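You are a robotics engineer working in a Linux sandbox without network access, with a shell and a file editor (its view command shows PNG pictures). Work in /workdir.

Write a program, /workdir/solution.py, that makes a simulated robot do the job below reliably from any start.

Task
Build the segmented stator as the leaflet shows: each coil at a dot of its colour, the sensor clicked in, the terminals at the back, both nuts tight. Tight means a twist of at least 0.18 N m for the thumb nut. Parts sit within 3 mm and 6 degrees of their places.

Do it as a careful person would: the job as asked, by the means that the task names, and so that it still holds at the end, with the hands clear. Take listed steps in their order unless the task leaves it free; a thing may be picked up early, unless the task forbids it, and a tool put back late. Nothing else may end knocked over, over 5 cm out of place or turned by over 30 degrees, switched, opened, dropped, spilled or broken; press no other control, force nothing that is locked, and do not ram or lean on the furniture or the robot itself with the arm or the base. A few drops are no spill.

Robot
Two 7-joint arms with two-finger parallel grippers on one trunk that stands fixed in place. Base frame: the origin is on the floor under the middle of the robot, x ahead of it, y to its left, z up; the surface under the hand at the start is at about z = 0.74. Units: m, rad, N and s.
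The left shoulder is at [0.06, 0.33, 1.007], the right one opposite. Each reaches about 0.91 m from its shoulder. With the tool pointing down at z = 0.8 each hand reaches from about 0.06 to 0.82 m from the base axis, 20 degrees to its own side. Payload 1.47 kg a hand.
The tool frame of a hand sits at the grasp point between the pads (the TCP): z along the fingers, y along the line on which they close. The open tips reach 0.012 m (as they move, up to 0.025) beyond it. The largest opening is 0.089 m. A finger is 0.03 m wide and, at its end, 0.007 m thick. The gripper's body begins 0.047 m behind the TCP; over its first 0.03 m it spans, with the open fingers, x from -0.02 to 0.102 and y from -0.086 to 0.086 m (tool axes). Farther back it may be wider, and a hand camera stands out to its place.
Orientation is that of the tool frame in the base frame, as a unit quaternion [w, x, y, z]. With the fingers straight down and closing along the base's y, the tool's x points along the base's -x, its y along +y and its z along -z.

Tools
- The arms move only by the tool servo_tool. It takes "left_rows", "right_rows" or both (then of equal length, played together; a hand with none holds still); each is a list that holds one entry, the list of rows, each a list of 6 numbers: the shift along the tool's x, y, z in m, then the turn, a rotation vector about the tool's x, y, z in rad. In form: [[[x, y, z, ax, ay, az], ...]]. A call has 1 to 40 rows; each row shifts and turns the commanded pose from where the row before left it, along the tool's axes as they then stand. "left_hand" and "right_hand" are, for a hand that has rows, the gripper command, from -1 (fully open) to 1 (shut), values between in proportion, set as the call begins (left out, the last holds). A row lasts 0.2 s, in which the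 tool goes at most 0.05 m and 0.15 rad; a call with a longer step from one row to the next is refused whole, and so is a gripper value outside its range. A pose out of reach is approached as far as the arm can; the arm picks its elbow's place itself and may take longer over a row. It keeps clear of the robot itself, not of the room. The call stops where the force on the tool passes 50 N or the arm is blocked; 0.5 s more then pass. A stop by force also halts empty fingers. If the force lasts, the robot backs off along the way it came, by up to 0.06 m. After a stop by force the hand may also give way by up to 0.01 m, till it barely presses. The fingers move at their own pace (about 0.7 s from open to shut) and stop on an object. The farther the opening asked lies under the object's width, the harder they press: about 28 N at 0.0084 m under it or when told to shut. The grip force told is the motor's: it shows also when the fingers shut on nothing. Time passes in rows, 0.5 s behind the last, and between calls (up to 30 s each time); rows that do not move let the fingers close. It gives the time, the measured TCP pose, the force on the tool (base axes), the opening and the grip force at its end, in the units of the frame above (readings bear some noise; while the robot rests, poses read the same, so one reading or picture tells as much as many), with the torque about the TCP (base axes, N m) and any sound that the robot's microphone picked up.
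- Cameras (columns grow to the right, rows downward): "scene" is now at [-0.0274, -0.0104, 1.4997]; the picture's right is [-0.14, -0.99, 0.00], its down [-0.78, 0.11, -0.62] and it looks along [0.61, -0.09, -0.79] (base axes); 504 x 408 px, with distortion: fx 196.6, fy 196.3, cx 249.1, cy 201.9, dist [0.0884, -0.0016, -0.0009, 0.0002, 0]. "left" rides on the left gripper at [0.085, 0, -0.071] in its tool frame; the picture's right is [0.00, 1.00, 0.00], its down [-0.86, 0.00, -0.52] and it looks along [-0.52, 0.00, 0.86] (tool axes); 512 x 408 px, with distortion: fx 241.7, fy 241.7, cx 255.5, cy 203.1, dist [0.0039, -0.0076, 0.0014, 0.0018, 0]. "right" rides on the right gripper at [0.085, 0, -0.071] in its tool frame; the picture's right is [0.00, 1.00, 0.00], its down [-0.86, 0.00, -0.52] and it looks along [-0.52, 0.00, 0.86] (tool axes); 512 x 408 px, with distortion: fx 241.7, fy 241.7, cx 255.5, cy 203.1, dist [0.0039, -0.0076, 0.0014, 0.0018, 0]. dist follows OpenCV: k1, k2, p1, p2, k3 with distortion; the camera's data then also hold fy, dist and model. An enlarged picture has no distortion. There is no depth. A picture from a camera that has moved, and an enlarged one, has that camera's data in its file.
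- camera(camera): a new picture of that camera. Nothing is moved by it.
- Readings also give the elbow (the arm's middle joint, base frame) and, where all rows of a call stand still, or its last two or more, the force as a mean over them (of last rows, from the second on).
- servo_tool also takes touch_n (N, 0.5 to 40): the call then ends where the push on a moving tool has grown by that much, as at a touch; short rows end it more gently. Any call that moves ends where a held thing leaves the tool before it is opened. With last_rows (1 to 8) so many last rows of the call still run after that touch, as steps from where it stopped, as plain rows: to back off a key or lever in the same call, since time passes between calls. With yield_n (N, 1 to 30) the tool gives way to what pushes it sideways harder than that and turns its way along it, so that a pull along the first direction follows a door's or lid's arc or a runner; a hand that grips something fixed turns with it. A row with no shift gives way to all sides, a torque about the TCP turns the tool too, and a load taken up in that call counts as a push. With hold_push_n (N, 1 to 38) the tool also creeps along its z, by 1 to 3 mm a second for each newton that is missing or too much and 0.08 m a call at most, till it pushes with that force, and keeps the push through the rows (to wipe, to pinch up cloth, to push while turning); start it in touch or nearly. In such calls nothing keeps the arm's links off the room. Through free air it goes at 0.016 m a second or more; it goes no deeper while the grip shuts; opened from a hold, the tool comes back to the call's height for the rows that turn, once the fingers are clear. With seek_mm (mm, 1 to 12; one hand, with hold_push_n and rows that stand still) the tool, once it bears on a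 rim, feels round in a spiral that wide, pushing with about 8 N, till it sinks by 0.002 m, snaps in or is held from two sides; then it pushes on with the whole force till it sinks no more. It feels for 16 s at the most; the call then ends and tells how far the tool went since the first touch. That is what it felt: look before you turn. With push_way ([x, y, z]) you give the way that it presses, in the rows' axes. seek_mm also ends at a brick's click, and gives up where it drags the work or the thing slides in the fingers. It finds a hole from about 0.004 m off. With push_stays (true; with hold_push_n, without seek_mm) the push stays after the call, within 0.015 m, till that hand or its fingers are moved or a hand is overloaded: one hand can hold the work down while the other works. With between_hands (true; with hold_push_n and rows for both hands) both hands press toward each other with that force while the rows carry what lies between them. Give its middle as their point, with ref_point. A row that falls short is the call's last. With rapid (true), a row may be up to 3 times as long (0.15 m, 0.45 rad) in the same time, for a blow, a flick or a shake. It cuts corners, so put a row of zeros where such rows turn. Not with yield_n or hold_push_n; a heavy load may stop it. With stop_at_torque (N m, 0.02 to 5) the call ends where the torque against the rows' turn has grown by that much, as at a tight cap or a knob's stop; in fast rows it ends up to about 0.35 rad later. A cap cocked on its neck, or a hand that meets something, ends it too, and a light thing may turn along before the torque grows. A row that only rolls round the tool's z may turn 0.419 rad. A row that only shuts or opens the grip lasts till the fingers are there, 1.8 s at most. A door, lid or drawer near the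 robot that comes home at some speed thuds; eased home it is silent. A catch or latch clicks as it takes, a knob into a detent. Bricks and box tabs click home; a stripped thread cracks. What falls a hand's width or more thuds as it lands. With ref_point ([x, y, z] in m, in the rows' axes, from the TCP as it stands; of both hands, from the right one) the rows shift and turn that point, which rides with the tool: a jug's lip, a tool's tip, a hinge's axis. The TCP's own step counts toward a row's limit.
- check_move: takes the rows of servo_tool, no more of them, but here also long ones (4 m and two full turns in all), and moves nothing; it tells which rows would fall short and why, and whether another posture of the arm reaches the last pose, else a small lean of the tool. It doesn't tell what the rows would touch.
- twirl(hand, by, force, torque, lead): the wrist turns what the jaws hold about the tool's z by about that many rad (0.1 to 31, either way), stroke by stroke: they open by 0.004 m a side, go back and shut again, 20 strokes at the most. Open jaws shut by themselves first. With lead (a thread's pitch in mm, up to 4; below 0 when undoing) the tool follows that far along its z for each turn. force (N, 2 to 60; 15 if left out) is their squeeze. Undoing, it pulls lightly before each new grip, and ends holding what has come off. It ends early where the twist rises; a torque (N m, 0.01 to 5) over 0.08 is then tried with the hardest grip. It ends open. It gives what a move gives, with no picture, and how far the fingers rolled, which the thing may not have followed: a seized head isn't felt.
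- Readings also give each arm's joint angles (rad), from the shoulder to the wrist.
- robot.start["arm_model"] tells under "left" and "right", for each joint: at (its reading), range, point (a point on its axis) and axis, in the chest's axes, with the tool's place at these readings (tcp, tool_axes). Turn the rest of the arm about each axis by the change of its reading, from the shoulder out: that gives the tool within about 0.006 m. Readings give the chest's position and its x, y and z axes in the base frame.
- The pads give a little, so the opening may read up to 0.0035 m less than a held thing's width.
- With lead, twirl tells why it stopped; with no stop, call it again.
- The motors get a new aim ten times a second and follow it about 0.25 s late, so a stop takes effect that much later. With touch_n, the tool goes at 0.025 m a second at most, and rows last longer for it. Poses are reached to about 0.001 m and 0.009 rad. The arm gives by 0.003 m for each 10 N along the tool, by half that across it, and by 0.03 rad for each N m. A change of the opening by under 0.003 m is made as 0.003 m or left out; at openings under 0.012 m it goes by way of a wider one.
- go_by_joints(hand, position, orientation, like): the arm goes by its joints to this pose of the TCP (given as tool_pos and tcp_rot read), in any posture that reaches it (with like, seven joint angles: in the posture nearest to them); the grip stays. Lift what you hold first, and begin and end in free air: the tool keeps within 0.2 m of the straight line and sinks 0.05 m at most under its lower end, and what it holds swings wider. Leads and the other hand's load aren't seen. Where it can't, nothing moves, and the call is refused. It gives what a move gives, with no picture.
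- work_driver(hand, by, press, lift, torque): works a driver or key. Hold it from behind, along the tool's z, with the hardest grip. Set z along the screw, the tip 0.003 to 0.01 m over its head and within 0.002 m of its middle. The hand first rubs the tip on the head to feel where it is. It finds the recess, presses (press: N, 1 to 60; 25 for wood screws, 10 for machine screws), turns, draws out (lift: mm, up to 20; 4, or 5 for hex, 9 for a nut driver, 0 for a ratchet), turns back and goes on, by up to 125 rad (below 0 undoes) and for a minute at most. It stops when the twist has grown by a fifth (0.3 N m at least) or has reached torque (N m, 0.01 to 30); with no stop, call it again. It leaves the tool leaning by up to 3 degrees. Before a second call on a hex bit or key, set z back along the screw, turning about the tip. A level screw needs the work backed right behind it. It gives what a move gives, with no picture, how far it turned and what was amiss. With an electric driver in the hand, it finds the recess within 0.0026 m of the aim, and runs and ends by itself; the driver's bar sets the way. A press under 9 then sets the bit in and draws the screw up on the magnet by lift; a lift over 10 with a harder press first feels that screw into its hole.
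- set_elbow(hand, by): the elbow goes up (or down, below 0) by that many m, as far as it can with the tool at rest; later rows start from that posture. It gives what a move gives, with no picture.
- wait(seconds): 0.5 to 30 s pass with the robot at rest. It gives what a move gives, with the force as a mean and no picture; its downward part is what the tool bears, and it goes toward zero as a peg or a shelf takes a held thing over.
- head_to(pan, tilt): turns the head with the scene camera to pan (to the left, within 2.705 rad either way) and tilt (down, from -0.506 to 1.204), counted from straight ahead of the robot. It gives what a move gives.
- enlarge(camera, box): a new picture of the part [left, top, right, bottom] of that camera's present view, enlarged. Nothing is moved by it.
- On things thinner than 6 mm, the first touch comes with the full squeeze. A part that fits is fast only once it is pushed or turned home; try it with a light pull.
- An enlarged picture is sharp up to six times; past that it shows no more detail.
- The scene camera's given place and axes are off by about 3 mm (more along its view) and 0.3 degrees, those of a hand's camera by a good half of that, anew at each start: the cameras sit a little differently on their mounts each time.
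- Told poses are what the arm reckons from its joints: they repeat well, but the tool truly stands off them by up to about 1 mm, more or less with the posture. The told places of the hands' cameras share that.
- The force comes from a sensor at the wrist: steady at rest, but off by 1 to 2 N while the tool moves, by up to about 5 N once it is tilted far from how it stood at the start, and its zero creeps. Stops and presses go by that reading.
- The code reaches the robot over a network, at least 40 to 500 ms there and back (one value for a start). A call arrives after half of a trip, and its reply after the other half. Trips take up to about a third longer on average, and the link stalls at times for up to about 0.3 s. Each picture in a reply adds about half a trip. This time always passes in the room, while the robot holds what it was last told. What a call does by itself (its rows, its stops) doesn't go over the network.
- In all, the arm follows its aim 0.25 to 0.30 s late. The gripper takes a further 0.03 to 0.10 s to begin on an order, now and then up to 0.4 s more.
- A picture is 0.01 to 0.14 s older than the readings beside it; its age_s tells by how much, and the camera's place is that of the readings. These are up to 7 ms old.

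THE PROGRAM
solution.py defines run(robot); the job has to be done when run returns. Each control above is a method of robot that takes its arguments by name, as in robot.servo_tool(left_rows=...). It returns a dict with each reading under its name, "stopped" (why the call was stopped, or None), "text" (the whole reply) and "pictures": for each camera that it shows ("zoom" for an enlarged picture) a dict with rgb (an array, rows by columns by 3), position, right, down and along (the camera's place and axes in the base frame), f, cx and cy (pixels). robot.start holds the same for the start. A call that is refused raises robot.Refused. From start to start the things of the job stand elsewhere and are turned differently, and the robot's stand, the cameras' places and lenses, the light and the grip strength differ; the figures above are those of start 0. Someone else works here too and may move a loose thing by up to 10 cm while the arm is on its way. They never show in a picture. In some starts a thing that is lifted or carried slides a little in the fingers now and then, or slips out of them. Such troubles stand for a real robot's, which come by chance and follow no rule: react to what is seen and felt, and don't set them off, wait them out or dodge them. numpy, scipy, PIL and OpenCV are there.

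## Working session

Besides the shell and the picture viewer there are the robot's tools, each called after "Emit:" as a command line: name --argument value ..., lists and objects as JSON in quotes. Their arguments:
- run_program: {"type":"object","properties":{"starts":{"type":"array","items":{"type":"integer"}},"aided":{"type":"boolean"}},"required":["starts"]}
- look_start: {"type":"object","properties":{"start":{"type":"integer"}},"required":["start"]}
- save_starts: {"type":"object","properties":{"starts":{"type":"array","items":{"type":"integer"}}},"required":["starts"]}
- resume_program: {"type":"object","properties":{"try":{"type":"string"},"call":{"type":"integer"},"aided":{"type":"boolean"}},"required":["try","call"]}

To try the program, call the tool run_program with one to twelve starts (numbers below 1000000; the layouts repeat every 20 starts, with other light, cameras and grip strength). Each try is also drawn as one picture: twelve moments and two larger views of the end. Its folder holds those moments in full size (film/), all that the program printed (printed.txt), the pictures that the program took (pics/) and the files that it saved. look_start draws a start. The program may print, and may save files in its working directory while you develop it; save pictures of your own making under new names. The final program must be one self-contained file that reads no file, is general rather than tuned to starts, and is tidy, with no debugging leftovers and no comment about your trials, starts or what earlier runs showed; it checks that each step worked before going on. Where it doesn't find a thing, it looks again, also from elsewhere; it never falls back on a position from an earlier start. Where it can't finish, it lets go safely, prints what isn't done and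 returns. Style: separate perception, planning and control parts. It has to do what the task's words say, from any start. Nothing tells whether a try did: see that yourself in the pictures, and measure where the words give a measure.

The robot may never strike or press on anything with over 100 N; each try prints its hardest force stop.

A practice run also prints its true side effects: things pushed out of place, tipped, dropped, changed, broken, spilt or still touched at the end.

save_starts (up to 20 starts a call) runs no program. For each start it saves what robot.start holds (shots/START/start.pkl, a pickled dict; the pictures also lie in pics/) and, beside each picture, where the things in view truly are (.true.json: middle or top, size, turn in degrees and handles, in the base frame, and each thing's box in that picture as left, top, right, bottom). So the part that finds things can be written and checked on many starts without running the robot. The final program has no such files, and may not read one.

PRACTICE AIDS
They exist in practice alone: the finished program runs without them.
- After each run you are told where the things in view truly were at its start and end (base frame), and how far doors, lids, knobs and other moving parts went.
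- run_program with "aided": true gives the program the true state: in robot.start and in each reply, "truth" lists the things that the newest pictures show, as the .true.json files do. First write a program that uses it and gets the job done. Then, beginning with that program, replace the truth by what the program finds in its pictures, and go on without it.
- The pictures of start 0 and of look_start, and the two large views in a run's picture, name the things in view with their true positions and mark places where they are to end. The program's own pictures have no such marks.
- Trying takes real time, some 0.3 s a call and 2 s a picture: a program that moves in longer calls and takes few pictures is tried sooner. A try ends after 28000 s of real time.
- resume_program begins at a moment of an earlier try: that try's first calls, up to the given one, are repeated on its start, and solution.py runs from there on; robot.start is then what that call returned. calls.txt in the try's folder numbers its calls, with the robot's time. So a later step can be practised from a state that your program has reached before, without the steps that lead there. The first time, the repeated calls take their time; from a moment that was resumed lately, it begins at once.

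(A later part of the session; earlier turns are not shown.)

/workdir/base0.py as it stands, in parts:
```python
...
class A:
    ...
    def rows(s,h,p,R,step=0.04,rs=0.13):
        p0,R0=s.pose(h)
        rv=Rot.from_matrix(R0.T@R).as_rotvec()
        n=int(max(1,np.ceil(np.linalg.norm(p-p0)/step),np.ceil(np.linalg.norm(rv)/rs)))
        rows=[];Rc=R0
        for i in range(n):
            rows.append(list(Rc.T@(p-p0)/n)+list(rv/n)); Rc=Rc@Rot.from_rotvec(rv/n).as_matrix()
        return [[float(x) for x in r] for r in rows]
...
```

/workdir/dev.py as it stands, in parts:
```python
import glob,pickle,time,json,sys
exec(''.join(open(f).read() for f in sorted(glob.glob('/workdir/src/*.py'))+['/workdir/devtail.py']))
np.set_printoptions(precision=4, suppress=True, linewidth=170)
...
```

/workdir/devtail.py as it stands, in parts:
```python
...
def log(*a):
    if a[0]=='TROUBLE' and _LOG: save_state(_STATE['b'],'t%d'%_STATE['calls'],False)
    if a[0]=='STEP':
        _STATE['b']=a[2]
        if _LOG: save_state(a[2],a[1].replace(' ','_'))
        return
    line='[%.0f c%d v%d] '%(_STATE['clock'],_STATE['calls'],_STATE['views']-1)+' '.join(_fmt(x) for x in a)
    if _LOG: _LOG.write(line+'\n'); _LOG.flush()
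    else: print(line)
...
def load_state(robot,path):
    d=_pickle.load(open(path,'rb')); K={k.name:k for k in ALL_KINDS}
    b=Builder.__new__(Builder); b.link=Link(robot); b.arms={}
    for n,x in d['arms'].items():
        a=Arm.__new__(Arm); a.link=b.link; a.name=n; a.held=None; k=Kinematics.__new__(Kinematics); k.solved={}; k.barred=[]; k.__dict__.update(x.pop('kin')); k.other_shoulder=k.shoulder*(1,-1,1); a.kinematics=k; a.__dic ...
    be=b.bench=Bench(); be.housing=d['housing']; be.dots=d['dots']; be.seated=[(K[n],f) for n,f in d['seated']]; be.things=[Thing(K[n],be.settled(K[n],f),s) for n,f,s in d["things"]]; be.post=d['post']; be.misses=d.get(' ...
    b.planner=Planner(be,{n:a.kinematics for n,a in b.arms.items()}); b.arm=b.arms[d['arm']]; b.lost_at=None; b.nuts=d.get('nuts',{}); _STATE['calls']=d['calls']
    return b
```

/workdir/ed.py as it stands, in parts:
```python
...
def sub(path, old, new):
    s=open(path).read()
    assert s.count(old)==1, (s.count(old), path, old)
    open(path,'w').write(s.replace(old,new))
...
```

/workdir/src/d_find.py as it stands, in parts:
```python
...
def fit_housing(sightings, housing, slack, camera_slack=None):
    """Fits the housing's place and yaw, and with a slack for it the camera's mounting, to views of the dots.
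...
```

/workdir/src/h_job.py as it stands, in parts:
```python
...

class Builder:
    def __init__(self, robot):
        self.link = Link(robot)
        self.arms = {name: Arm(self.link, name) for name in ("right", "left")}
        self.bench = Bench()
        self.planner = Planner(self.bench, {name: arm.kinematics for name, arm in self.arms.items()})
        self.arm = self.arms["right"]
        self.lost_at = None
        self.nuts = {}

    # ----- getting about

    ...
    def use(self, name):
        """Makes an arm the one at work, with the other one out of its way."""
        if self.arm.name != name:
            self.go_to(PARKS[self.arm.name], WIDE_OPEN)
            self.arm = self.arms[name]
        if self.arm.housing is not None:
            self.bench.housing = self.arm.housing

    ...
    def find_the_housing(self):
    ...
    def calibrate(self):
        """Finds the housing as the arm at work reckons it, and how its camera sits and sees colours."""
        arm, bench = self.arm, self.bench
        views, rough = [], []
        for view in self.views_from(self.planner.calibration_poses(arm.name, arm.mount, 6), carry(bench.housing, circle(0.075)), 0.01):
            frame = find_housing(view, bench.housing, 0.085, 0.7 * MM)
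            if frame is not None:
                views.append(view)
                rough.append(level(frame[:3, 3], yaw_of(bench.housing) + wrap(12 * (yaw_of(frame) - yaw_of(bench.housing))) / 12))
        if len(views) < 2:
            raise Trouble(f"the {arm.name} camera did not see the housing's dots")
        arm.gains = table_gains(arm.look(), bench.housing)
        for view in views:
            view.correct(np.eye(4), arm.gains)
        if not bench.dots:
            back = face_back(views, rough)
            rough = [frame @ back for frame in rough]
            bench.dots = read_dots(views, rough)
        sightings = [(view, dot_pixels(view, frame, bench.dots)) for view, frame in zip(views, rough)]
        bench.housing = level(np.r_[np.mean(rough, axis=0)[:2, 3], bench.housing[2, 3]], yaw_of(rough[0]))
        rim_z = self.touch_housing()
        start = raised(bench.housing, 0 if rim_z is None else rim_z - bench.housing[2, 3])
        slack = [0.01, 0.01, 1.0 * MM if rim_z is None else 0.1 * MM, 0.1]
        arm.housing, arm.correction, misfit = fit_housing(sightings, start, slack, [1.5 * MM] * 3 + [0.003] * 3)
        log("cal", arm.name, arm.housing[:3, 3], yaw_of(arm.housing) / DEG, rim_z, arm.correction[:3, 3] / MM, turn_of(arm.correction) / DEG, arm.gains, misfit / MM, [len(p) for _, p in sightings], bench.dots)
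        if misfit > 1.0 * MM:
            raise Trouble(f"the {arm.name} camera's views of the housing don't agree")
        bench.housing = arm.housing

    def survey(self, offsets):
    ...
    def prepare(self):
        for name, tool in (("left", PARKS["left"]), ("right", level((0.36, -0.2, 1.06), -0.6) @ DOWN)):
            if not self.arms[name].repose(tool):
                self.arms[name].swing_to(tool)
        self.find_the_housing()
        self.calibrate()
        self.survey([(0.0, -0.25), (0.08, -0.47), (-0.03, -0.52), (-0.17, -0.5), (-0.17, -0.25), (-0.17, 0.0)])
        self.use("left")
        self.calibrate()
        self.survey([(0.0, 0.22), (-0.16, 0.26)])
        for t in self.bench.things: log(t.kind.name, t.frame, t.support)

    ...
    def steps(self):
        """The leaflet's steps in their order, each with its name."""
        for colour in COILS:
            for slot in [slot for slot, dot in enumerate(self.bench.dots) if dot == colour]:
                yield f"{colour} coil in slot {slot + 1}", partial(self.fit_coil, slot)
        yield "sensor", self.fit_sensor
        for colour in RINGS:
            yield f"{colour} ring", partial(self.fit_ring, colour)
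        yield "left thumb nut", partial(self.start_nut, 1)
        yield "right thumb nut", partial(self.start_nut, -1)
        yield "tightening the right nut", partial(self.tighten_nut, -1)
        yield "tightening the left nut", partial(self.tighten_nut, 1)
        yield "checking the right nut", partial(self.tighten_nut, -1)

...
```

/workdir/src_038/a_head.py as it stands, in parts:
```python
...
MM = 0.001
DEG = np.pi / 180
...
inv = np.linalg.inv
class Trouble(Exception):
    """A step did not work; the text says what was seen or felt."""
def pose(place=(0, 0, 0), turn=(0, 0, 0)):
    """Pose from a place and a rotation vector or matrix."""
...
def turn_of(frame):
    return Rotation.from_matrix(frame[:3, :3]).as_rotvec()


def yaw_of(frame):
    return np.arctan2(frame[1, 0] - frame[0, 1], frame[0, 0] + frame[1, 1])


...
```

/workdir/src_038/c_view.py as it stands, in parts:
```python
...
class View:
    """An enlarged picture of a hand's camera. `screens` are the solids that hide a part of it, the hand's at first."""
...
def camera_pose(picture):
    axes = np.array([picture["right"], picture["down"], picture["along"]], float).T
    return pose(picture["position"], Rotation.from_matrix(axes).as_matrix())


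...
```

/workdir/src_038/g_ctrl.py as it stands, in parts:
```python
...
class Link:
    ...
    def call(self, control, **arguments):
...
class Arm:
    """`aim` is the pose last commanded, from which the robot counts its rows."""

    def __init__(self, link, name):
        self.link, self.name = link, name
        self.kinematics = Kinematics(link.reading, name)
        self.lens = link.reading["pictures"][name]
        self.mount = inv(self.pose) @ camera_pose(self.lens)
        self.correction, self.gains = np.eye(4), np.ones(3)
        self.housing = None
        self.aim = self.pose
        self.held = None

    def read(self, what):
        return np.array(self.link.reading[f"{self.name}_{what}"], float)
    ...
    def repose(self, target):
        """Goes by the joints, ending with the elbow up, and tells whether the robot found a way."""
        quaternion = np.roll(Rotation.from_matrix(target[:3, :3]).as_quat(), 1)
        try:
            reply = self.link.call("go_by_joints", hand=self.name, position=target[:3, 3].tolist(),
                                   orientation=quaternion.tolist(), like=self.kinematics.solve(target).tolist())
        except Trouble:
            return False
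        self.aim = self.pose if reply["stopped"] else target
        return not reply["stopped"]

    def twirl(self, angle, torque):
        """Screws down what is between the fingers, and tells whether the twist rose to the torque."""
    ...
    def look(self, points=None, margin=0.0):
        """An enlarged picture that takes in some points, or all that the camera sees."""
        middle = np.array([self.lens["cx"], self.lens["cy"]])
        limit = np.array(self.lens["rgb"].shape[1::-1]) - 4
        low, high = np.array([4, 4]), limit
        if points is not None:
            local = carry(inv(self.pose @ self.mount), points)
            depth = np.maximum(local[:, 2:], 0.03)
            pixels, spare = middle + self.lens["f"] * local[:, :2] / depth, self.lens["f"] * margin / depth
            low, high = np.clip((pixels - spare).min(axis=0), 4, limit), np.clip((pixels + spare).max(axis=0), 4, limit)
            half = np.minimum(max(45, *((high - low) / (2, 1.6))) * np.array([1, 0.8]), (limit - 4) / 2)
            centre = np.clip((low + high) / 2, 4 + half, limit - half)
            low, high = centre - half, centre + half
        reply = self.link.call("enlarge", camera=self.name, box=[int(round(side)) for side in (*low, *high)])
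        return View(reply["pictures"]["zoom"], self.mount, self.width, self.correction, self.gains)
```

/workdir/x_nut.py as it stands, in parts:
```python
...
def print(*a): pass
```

```bash
cd /workdir; cat > /tmp/e.py <<'EOF'
from ed import *
sub(G,'''    """`aim` is the pose last commanded, from which the robot counts its rows."""
''','''    """`aim` is the pose last commanded, from which the robot counts its rows.

    `mount` is the camera's told pose in the tool's frame, taken from all
    pictures so far, since each single reading of the tool is noisy.
    """
''')
sub(G,'''        self.mount = inv(self.pose) @ camera_pose(self.lens)
''','''        self.mount = inv(self.pose) @ camera_pose(self.lens)
        self.mounts = [self.mount]
''')
sub(G,'''        reply = self.link.call("enlarge", camera=self.name, box=[int(round(side)) for side in (*low, *high)])
        return View(reply["pictures"]["zoom"], self.mount, self.width, self.correction, self.gains)
''','''        picture = self.link.call("enlarge", camera=self.name, box=[int(round(side)) for side in (*low, *high)])["pictures"]["zoom"]
        self.mounts.append(inv(self.pose) @ camera_pose(picture))
        self.mount = pose(np.median(self.mounts, axis=0)[:3, 3], Rotation.from_matrix(np.array(self.mounts)[:, :3, :3]).mean().as_matrix())
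        return View(picture, self.mount, self.width, self.correction, self.gains)
''')
sub(G,'''        """Goes by the joints, ending with the elbow up, and tells whether the robot found a way."""
''','''        """Goes by the joints, ending at rest with the elbow up, and tells whether the robot found a way."""
''')
sub(G,'''        self.aim = self.pose if reply["stopped"] else target
        return not reply["stopped"]
''','''        self.aim = self.pose if reply["stopped"] else target
        self.link.call("wait", seconds=0.5)
        return not reply["stopped"]
''')
sub(H,'''

class Builder:
''','''

def persist(step, *arguments):
    """Runs a step that can simply be begun anew, three times at most."""
    for _ in range(2):
        try:
            return step(*arguments)
        except Trouble as trouble:
            log("TROUBLE", trouble)
            print(f"Trying again: {trouble}.")
    return step(*arguments)


class Builder:
''')
sub(H,'''        self.find_the_housing()
        self.calibrate()
''','''        self.find_the_housing()
        persist(self.calibrate)
''')
sub(H,'''        self.use("left")
        self.calibrate()
''','''        self.use("left")
        persist(self.calibrate)
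''')
sub(H,'"tightening the right nut", partial(self.tighten_nut, -1)','"tightening the right nut", partial(persist, self.tighten_nut, -1)')
sub(H,'partial(self.tighten_nut, 1)','partial(persist, self.tighten_nut, 1)')
sub(H,'"checking the right nut", partial(self.tighten_nut, -1)','"checking the right nut", partial(persist, self.tighten_nut, -1)')
sub(H,'''        arm.housing, arm.correction, misfit = fit_housing(sightings, start, slack, [1.5 * MM] * 3 + [0.003] * 3)
        log("cal", arm.name, arm.housing[:3, 3], yaw_of(arm.housing) / DEG, rim_z, arm.correction[:3, 3] / MM, turn_of(arm.correction) / DEG, arm.gains, misfit / MM, [len(p) for _, p in sightings], bench.dots)
        if misfit > 1.0 * MM:
            raise Trouble(f"the {arm.name} camera's views of the housing don't agree")
        bench.housing = arm.housing
''','''        housing, correction, misfit = fit_housing(sightings, start, slack, [1.5 * MM] * 3 + [0.003] * 3)
        log("cal", arm.name, housing[:3, 3], yaw_of(housing) / DEG, rim_z, correction[:3, 3] / MM, turn_of(correction) / DEG, arm.gains, misfit / MM, [len(p) for _, p in sightings], bench.dots)
        if misfit > 0.7 * MM:
            raise Trouble(f"the {arm.name} camera's views of the housing don't agree")
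        bench.housing, arm.housing, arm.correction = housing, housing, correction
''')
sub('/workdir/devtail.py',"a.kinematics=k; a.__dict__.update(x);","a.kinematics=k; a.__dict__.update(x); a.mounts=[a.mount]*9;")
sub('/workdir/devtail.py',"if a[0]=='TROUBLE' and _LOG:","if a[0]=='TROUBLE' and _LOG and 'b' in _STATE:")
EOF
python /tmp/e.py; ./build.sh; cat src/f_plan.py | sed -n 60,340p
```

```text
ok 1.1 s 2465 lines

    def holding(self, thing):
        """The pose that a thing has all but fallen into, or None."""
        for frame in self.frames:
            off = inv(frame) @ thing.frame
            turn = tilt_of(off) if thing.kind.round else norm(turn_of(off))
            if norm(off[:2, 3]) < 3 * MM and abs(off[2, 3]) < self.proud and turn < 6 * DEG:
                return frame
        return None


def ways_to_lie(kind, frame):
    """The turns in which a thing may be put down: its usual ones, and failing those the one that it has."""
    return kind.rests + [pose(turn=frame[:3, :3])]


def bench_seat(kind, rest, spot):
    """The seat for a thing that is to lie in some way at a spot; on its side, its top is toward the robot."""
    frames = [upright_first(kind, kind.resting(rest, spot, yaw)) for yaw in all_round(30 * DEG)]
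    return Seat([frame for frame in frames if frame[0, 2] < 0.1], entry=8 * MM, drop=12 * MM, proud=16 * MM, final=False)


@dataclass(eq=False)
class Held:
    """A thing in a hand."""
    kind: Kind
    in_tool: np.ndarray
    width: float

    def __post_init__(self):
        """A round thing's frame is rolled so that the fingers come from the side of its x, or else close along its y."""
        if self.kind.round:
            side = -self.in_tool[2, :2]
            side = side if norm(side) > 0.2 else np.cross(self.in_tool[1, :3], UP)
            self.in_tool = self.in_tool @ spin(z=np.arctan2(side[1], side[0]))

    @property
    def sag(self):
        """How much lower it may hang if it has turned in the fingers."""
        return 0.12 * norm(carry(self.in_tool, self.kind.shape.points), axis=1).max()


@dataclass
class Plan:
    """Which arm takes a thing how, and where it brings it."""
    arm: str
    grasp: Grasp
    opening: float
    seat: Seat
    cost: float


class Planner:
    def __init__(self, bench, kinematics):
        self.bench, self.kinematics = bench, kinematics

    def cruising(self, arm, tool, width, held=None):
        """The pose over a tool's pose in which the hand and its load pass over everything; far out, the hand leans to get there."""
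        kinematics = self.kinematics[arm]
        axis = unit(np.cross(tool[:3, 3] - kinematics.shoulder, UP))
        for lean in (0, 5 * DEG, 10 * DEG):
            over = pose(tool[:3, 3], (spin(*lean * axis) @ tool)[:3, :3])
            bottom = hand_bottom(over, width)
            if held:
                bottom = min(bottom, held.kind.shape.lowest(over @ held.in_tool) - held.sag)
            over = raised(over, max(0.0, self.bench.table_z + CRUISE - bottom))
            if not kinematics.stretched(over):
                break
        return over

    def carrying(self, poses, held):
        """The poses of a way, each as low as lets the hand and its load pass, so that a thing that slips has not far to fall."""
        bench = self.bench
        floors = np.clip(ndimage.maximum_filter(bench.heights(), 11) + 10 * MM, LOW_SKIM if held.kind.round else SKIM, CRUISE)
        parts = ((hand_shape(round(held.width, 4)).points, 0.0), (carry(held.in_tool, held.kind.shape.points), held.sag))

        def lift(points):
            return bench.table_z + (floors[bench.cells_of(points)] - points[:, 2]).max()

        heights = [tool[2, 3] + max(lift(carry(tool, points)) + sag for points, sag in parts) for tool in poses]
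        heights = ndimage.maximum_filter1d(heights, 3)
        slopes = 25 * MM * np.abs(np.subtract.outer(range(len(poses)), range(len(poses))))
        return [raised(tool, height - tool[2, 3]) for tool, height in zip(poses, (heights - slopes).max(axis=1))]

    def route(self, arm, start, roll, tool, held):
        """The way of a held thing to over a pose. A round one comes to the housing from outside, as it would be lost in the bore."""
        kinematics, over = self.kinematics[arm], self.cruising(arm, tool, held.width, held)
        outward = ((tool @ held.in_tool)[:3, 3] - self.bench.housing[:3, 3]) * (1, 1, 0)
        outside = shift(*(0.06 * unit(outward))) @ over
        if held.kind.round and norm(outward) < 0.08 and kinematics.reaches(outside):
            way = kinematics.way_between(start, outside, roll) + kinematics.way_between(outside, over)
        else:
            way = kinematics.way_between(start, over, roll)
        return self.carrying([start] + way, held)

    def passes_high(self, arm, joints, target, width):
        """Whether the hand stays over everything when the joints go evenly to a pose."""
        kinematics = self.kinematics[arm]
        last = kinematics.solve(target)
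        return last is not None and all(hand_bottom(kinematics.chain(between)[0], width) > self.bench.table_z + CRUISE - 5 * MM
                                        for between in np.linspace(joints, last, 12))

    def picks(self, thing, without=None, fitting=False):
        """The grasps that have room at a thing where it lies, each with its opening and cost; the cheapest first."""
        bench, picks = self.bench, []
        points = bench.obstacles(without or thing)
        points = points[norm(points - thing.frame[:3, 3], axis=1) < 0.38]
        floor = np.clip(thing.points[:, 2].min(), bench.table_z, bench.table_z + (0 if thing.kind.hollow else TRAY_HEIGHT))
        for grasp in thing.kind.grasps:
            tool = thing.frame @ grasp.tool
            if fitting > grasp.fitting or not stays_over(tool, grasp.width, floor):
                continue
            misses = sum(likeness(tool, miss) for miss in bench.misses)
            cost = grasp.cost + 5 * misses
            if thing.kind.hollow:
                cost += rail_risk(hand_bottom(tool, grasp.width + 10 * MM) - bench.table_z)
            for spare, dislike in ((10 * MM, 0), (6 * MM, 1.5)) if misses < 2.5 else ():
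                room = min(clearance(raised(tool, 2 * MM), grasp.width + spare, points), clearance(tool, grasp.width, points) + 2 * MM)
                if room > 2 * MM and stays_over(tool, grasp.width + spare, floor):
                    picks.append((grasp, grasp.width + spare, cost + dislike + crowding(room)))
                    break
        return sorted(picks, key=lambda pick: pick[2])

    def release_height(self, tool, width, drop, points):
        """How far over a pose the hand has to let go for want of room, and its cost; or None."""
        for height in np.arange(0, drop + 0.1 * MM, 0.5 * MM):
            above = raised(tool, height)
            if not stays_over(above, width, self.bench.table_z) or clearance(above, width, points) < 0.7 * MM:
                continue
            room = clearance(raised(above, 3 * MM), width + RELEASE, points)
            if room > 1.5 * MM:
                return height, crowding(room) + height / (8 * MM)
        return None

    def placings(self, arm, held, seat, without=None, leeway=0.15):
        """The ways to bring a held thing to a seat: the thing's pose, the height to let go at, and the cost."""
        points = self.bench.obstacles(without)
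        points = points[norm(points - seat.frames[0][:3, 3], axis=1) < 0.38]
        for frame in seat.frames:
            tool = frame @ inv(held.in_tool)
            if not stays_over(tool, held.width, self.bench.table_z - seat.drop):
                continue
            if self.kinematics[arm].reaches(tool, self.cruising(arm, tool, held.width, held), leeway=leeway):
                release = self.release_height(tool, held.width, seat.drop, points)
                if release:
                    yield frame, *release

    def direct(self, thing, seat, arms, picks):
        """The best plan that brings a thing to a seat in one grasp, or None; the first arm is liked best."""
        best, floor = None, self.bench.table_z - seat.drop
        for grasp, opening, cost in picks:
            tool = thing.frame @ grasp.tool
            held = Held(thing.kind, inv(grasp.tool), grasp.width)
            suits = grasp.fitting >= seat.final and any(stays_over(frame @ inv(held.in_tool), grasp.width, floor) for frame in seat.frames)
            for order, arm in enumerate(arms if suits else []):
                if best and cost + 2 * order >= best.cost - 0.2:
                    continue
                if self.kinematics[arm].reaches(tool, self.cruising(arm, tool, opening)):
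                    for _, _, more in self.placings(arm, held, seat, thing):
                        if best is None or cost + 2 * order + more < best.cost:
                            best = Plan(arm, grasp, opening, seat, cost + 2 * order + more)
        return best

    def free_spots(self, kind, without=None):
        """Places with room for a thing and the fingers: bare ones, those near the housing first, then those that its like have left."""
        bench = self.bench
        obstacles = bench.obstacles(without)[:, :2]
        room = ndimage.distance_transform_edt(bench.bare & (bench.heights(without) == 0)) * CELL
        cost = norm(bench.cells - bench.housing[:3, 3] * (1, 1, 0) + 0.1 * X, axis=2) - 3 * np.minimum(room, kind.size + 0.03)
        cost[(room < kind.size + 0.005) | (bench.cells[..., 0] > bench.housing[0, 3] + 0.1)] = np.inf
        spots = []
        while np.isfinite(cost).any() and len(spots) < 5:
            spots.append(bench.cells[np.unravel_index(cost.argmin(), cost.shape)] + bench.table_z * UP)
            cost[norm(bench.cells[..., :2] - spots[-1][:2], axis=2) < 0.07] = np.inf
        left = [np.r_[thing.frame[:2, 3], thing.points[:, 2].min()] for thing in bench.vacated
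                if thing.kind.hollow == kind.hollow and thing.kind.round == kind.round]
        gaps = [norm(obstacles - spot[:2], axis=1).min() for spot in left]
        return spots + [left[number] for number in np.argsort(gaps)[::-1][:4] if gaps[number] > kind.size + 2 * MM]

    def spare_seats(self, kind, frame):
        """Seats on the bench for a thing that is at a pose, the handiest first."""
        return (bench_seat(kind, rest, spot) for rest, spot in itertools.product(ways_to_lie(kind, frame), self.free_spots(kind)))

    def place_aside(self, arm, tool, held):
        """A seat on the bench that a held thing can be brought to, or None."""
        seats = self.spare_seats(held.kind, tool @ held.in_tool)
        return next((seat for seat in seats if any(self.placings(arm, held, seat, leeway=0.05))), None)

    def first_plan(self, thing, seats, arms, picks):
        """The plan that brings a thing to the first of some seats that it can be brought to, or None."""
        return next(filter(None, (self.direct(thing, seat, arms, picks) for seat in seats)), None) if picks else None

    def plan(self, thing, seat, arms):
        """A plan to a seat, or else to a place on the bench from which the thing gets on; in a firm grasp if there is one."""
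        picks = self.picks(thing)
        plans = (self.first_plan(thing, itertools.chain([seat], self.stopovers(thing, seat, arms, some)), arms, some)
                 for some in (firm(picks), picks))
        return next(filter(None, plans), None)

    def stopovers(self, thing, seat, arms, picks):
        """Seats on the bench from which the next grasp brings a thing to its seat, or else lays it in a handier way."""
        kind, spots = thing.kind, self.free_spots(thing.kind, thing)
        for (number, rest), spot in itertools.product(enumerate(ways_to_lie(kind, thing.frame)), spots):
            spare = bench_seat(kind, rest, spot)
            if self.direct(thing, spare, arms, picks):
                onward = [seat] + [bench_seat(kind, handier, spot) for handier in kind.rests[:number]]
                moved = [Thing(kind, frame, 1.0) for frame in spare.frames]
                yield replace(spare, frames=[each.frame for each in moved
                                             if self.first_plan(each, onward, arms, firm(self.picks(each, thing, not number)))])

    def clearing(self, thing, arms):
        """A plan that takes a thing out of the way, or None."""
        return self.first_plan(thing, self.spare_seats(thing.kind, thing.frame), arms, self.picks(thing))

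    def viewpoints(self, arm, mount, point, distance, pitches, askew=0.0):
        """Poses in reach from which a hand's camera looks at a point, or past it toward the arm's easy reach; the likeliest first."""
        kinematics = self.kinematics[arm]
        azimuth = np.arctan2(*(point - kinematics.shoulder)[1::-1])
        point = point + askew * heading(azimuth) * np.sign(0.45 - norm((point - kinematics.shoulder)[:2]))
        for pitch, turn in itertools.product(pitches, (1.6, -1.6, 0.7, -0.7, 2.4, -2.4, 3.1)):
            tool = spin(z=azimuth + turn) @ DOWN @ spin(y=pitch)
            tool[:3, 3] = point - carry(tool @ mount, distance * UP)
            tool = raised(tool, max(0.0, self.bench.table_z + CRUISE + 0.015 - hand_bottom(tool, 0.088)))
            behind = self.bench.housing is not None and tool[0, 3] > self.bench.housing[0, 3] + 0.09
            if not behind and kinematics.reaches(tool):
                yield tool

    def downright(self, arm, tips, like, width):
        """Poses in reach with the finger tips pointing down at a point, from those turned most like a pose."""
        kinematics = self.kinematics[arm]
        tools = (level(tips + finger_reach(width) * UP, yaw) @ DOWN for yaw in kinematics.nearest_yaws(like))
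        return (tool for tool in tools if kinematics.reaches(tool, self.cruising(arm, tool, width), leeway=0.05))

    def inspection_poses(self, arm, mount, thing, plan):
        """A pose beside a thing and one over it, from which the fingers hide as little as may be."""
        kinematics = self.kinematics[arm]
        tool = thing.frame @ plan.grasp.tool
        if tool[2, 2] > -0.95:
            tool = next(self.downright(arm, thing.frame[:3, 3], tool, plan.opening), tool)
        over = self.cruising(arm, tool, plan.opening)
        inward = unit((kinematics.shoulder - over[:3, 3]) * (1, 1, 0))
        asides = [shift(*(0.07 * carry(spin(z=turn * DEG), inward) + 0.01 * UP)) @ over for turn in (0, 45, -45, 90, -90, 180)]
        points = thing.frame[:3, 3] + circle(max(0.04, thing.kind.size))

        def hidden(aside):
            local = carry(inv(aside), points)
            seen = carry(inv(mount), local)
            outside = np.any(np.abs(seen[:, :2]) > seen[:, 2:] * (1.0, 0.8), axis=1)
            return round(5 * np.mean(outside | hidden_by(hand_shape(round(plan.opening, 4)).solids[:-2], mount[:3, 3], local)))

        return sorted(filter(kinematics.reaches, asides), key=hidden)[:1] + [over]

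    def views_round(self, arm, mount, point, distance, count):
        """Poses from which a hand's camera looks at a point from sides as far apart as its reach allows."""
        for askew in (0.0, 0.05, 0.1):
            poses = list(self.viewpoints(arm, mount, point, distance, (0.0, 0.3), askew))
            if len(poses) > count:
                break
        return self.spread(arm, poses, count, lambda a, b: apart(a @ mount, b @ mount))

    def calibration_poses(self, arm, mount, count):
        """Views of the housing that differ as much as the arm's reach allows."""
        poses = [tool for distance, pitches in ((0.19, (0.0, 0.3)), (0.27, (0.5, 0.0, -0.25)))
                 for tool in self.viewpoints(arm, mount, self.bench.housing[:3, 3], distance, pitches)]
        return self.spread(arm, poses, count, lambda a, b: norm(turn_of(inv(a) @ b)) + 6 * abs(a[2, 3] - b[2, 3]))

    def spread(self, arm, poses, count, difference):
        """Some of the poses that differ much from one another, in the order in which the wrist rolls through them."""
        chosen = poses[:1]
        while 0 < len(chosen) < min(count, len(poses)):
            chosen.append(max(poses, key=lambda tool: min(difference(tool, each) for each in chosen)))
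        return sorted(chosen, key=lambda tool: self.kinematics[arm].solve(tool)[6])
```

```bash
cd /workdir; sed -i 's/if misfit > 0.7 \* MM:/if misfit > 1.0 * MM:/' src/h_job.py; ./build.sh; rm -rf src_039; cp -r src src_039
```

```text
ok 0.9 s 2465 lines
```

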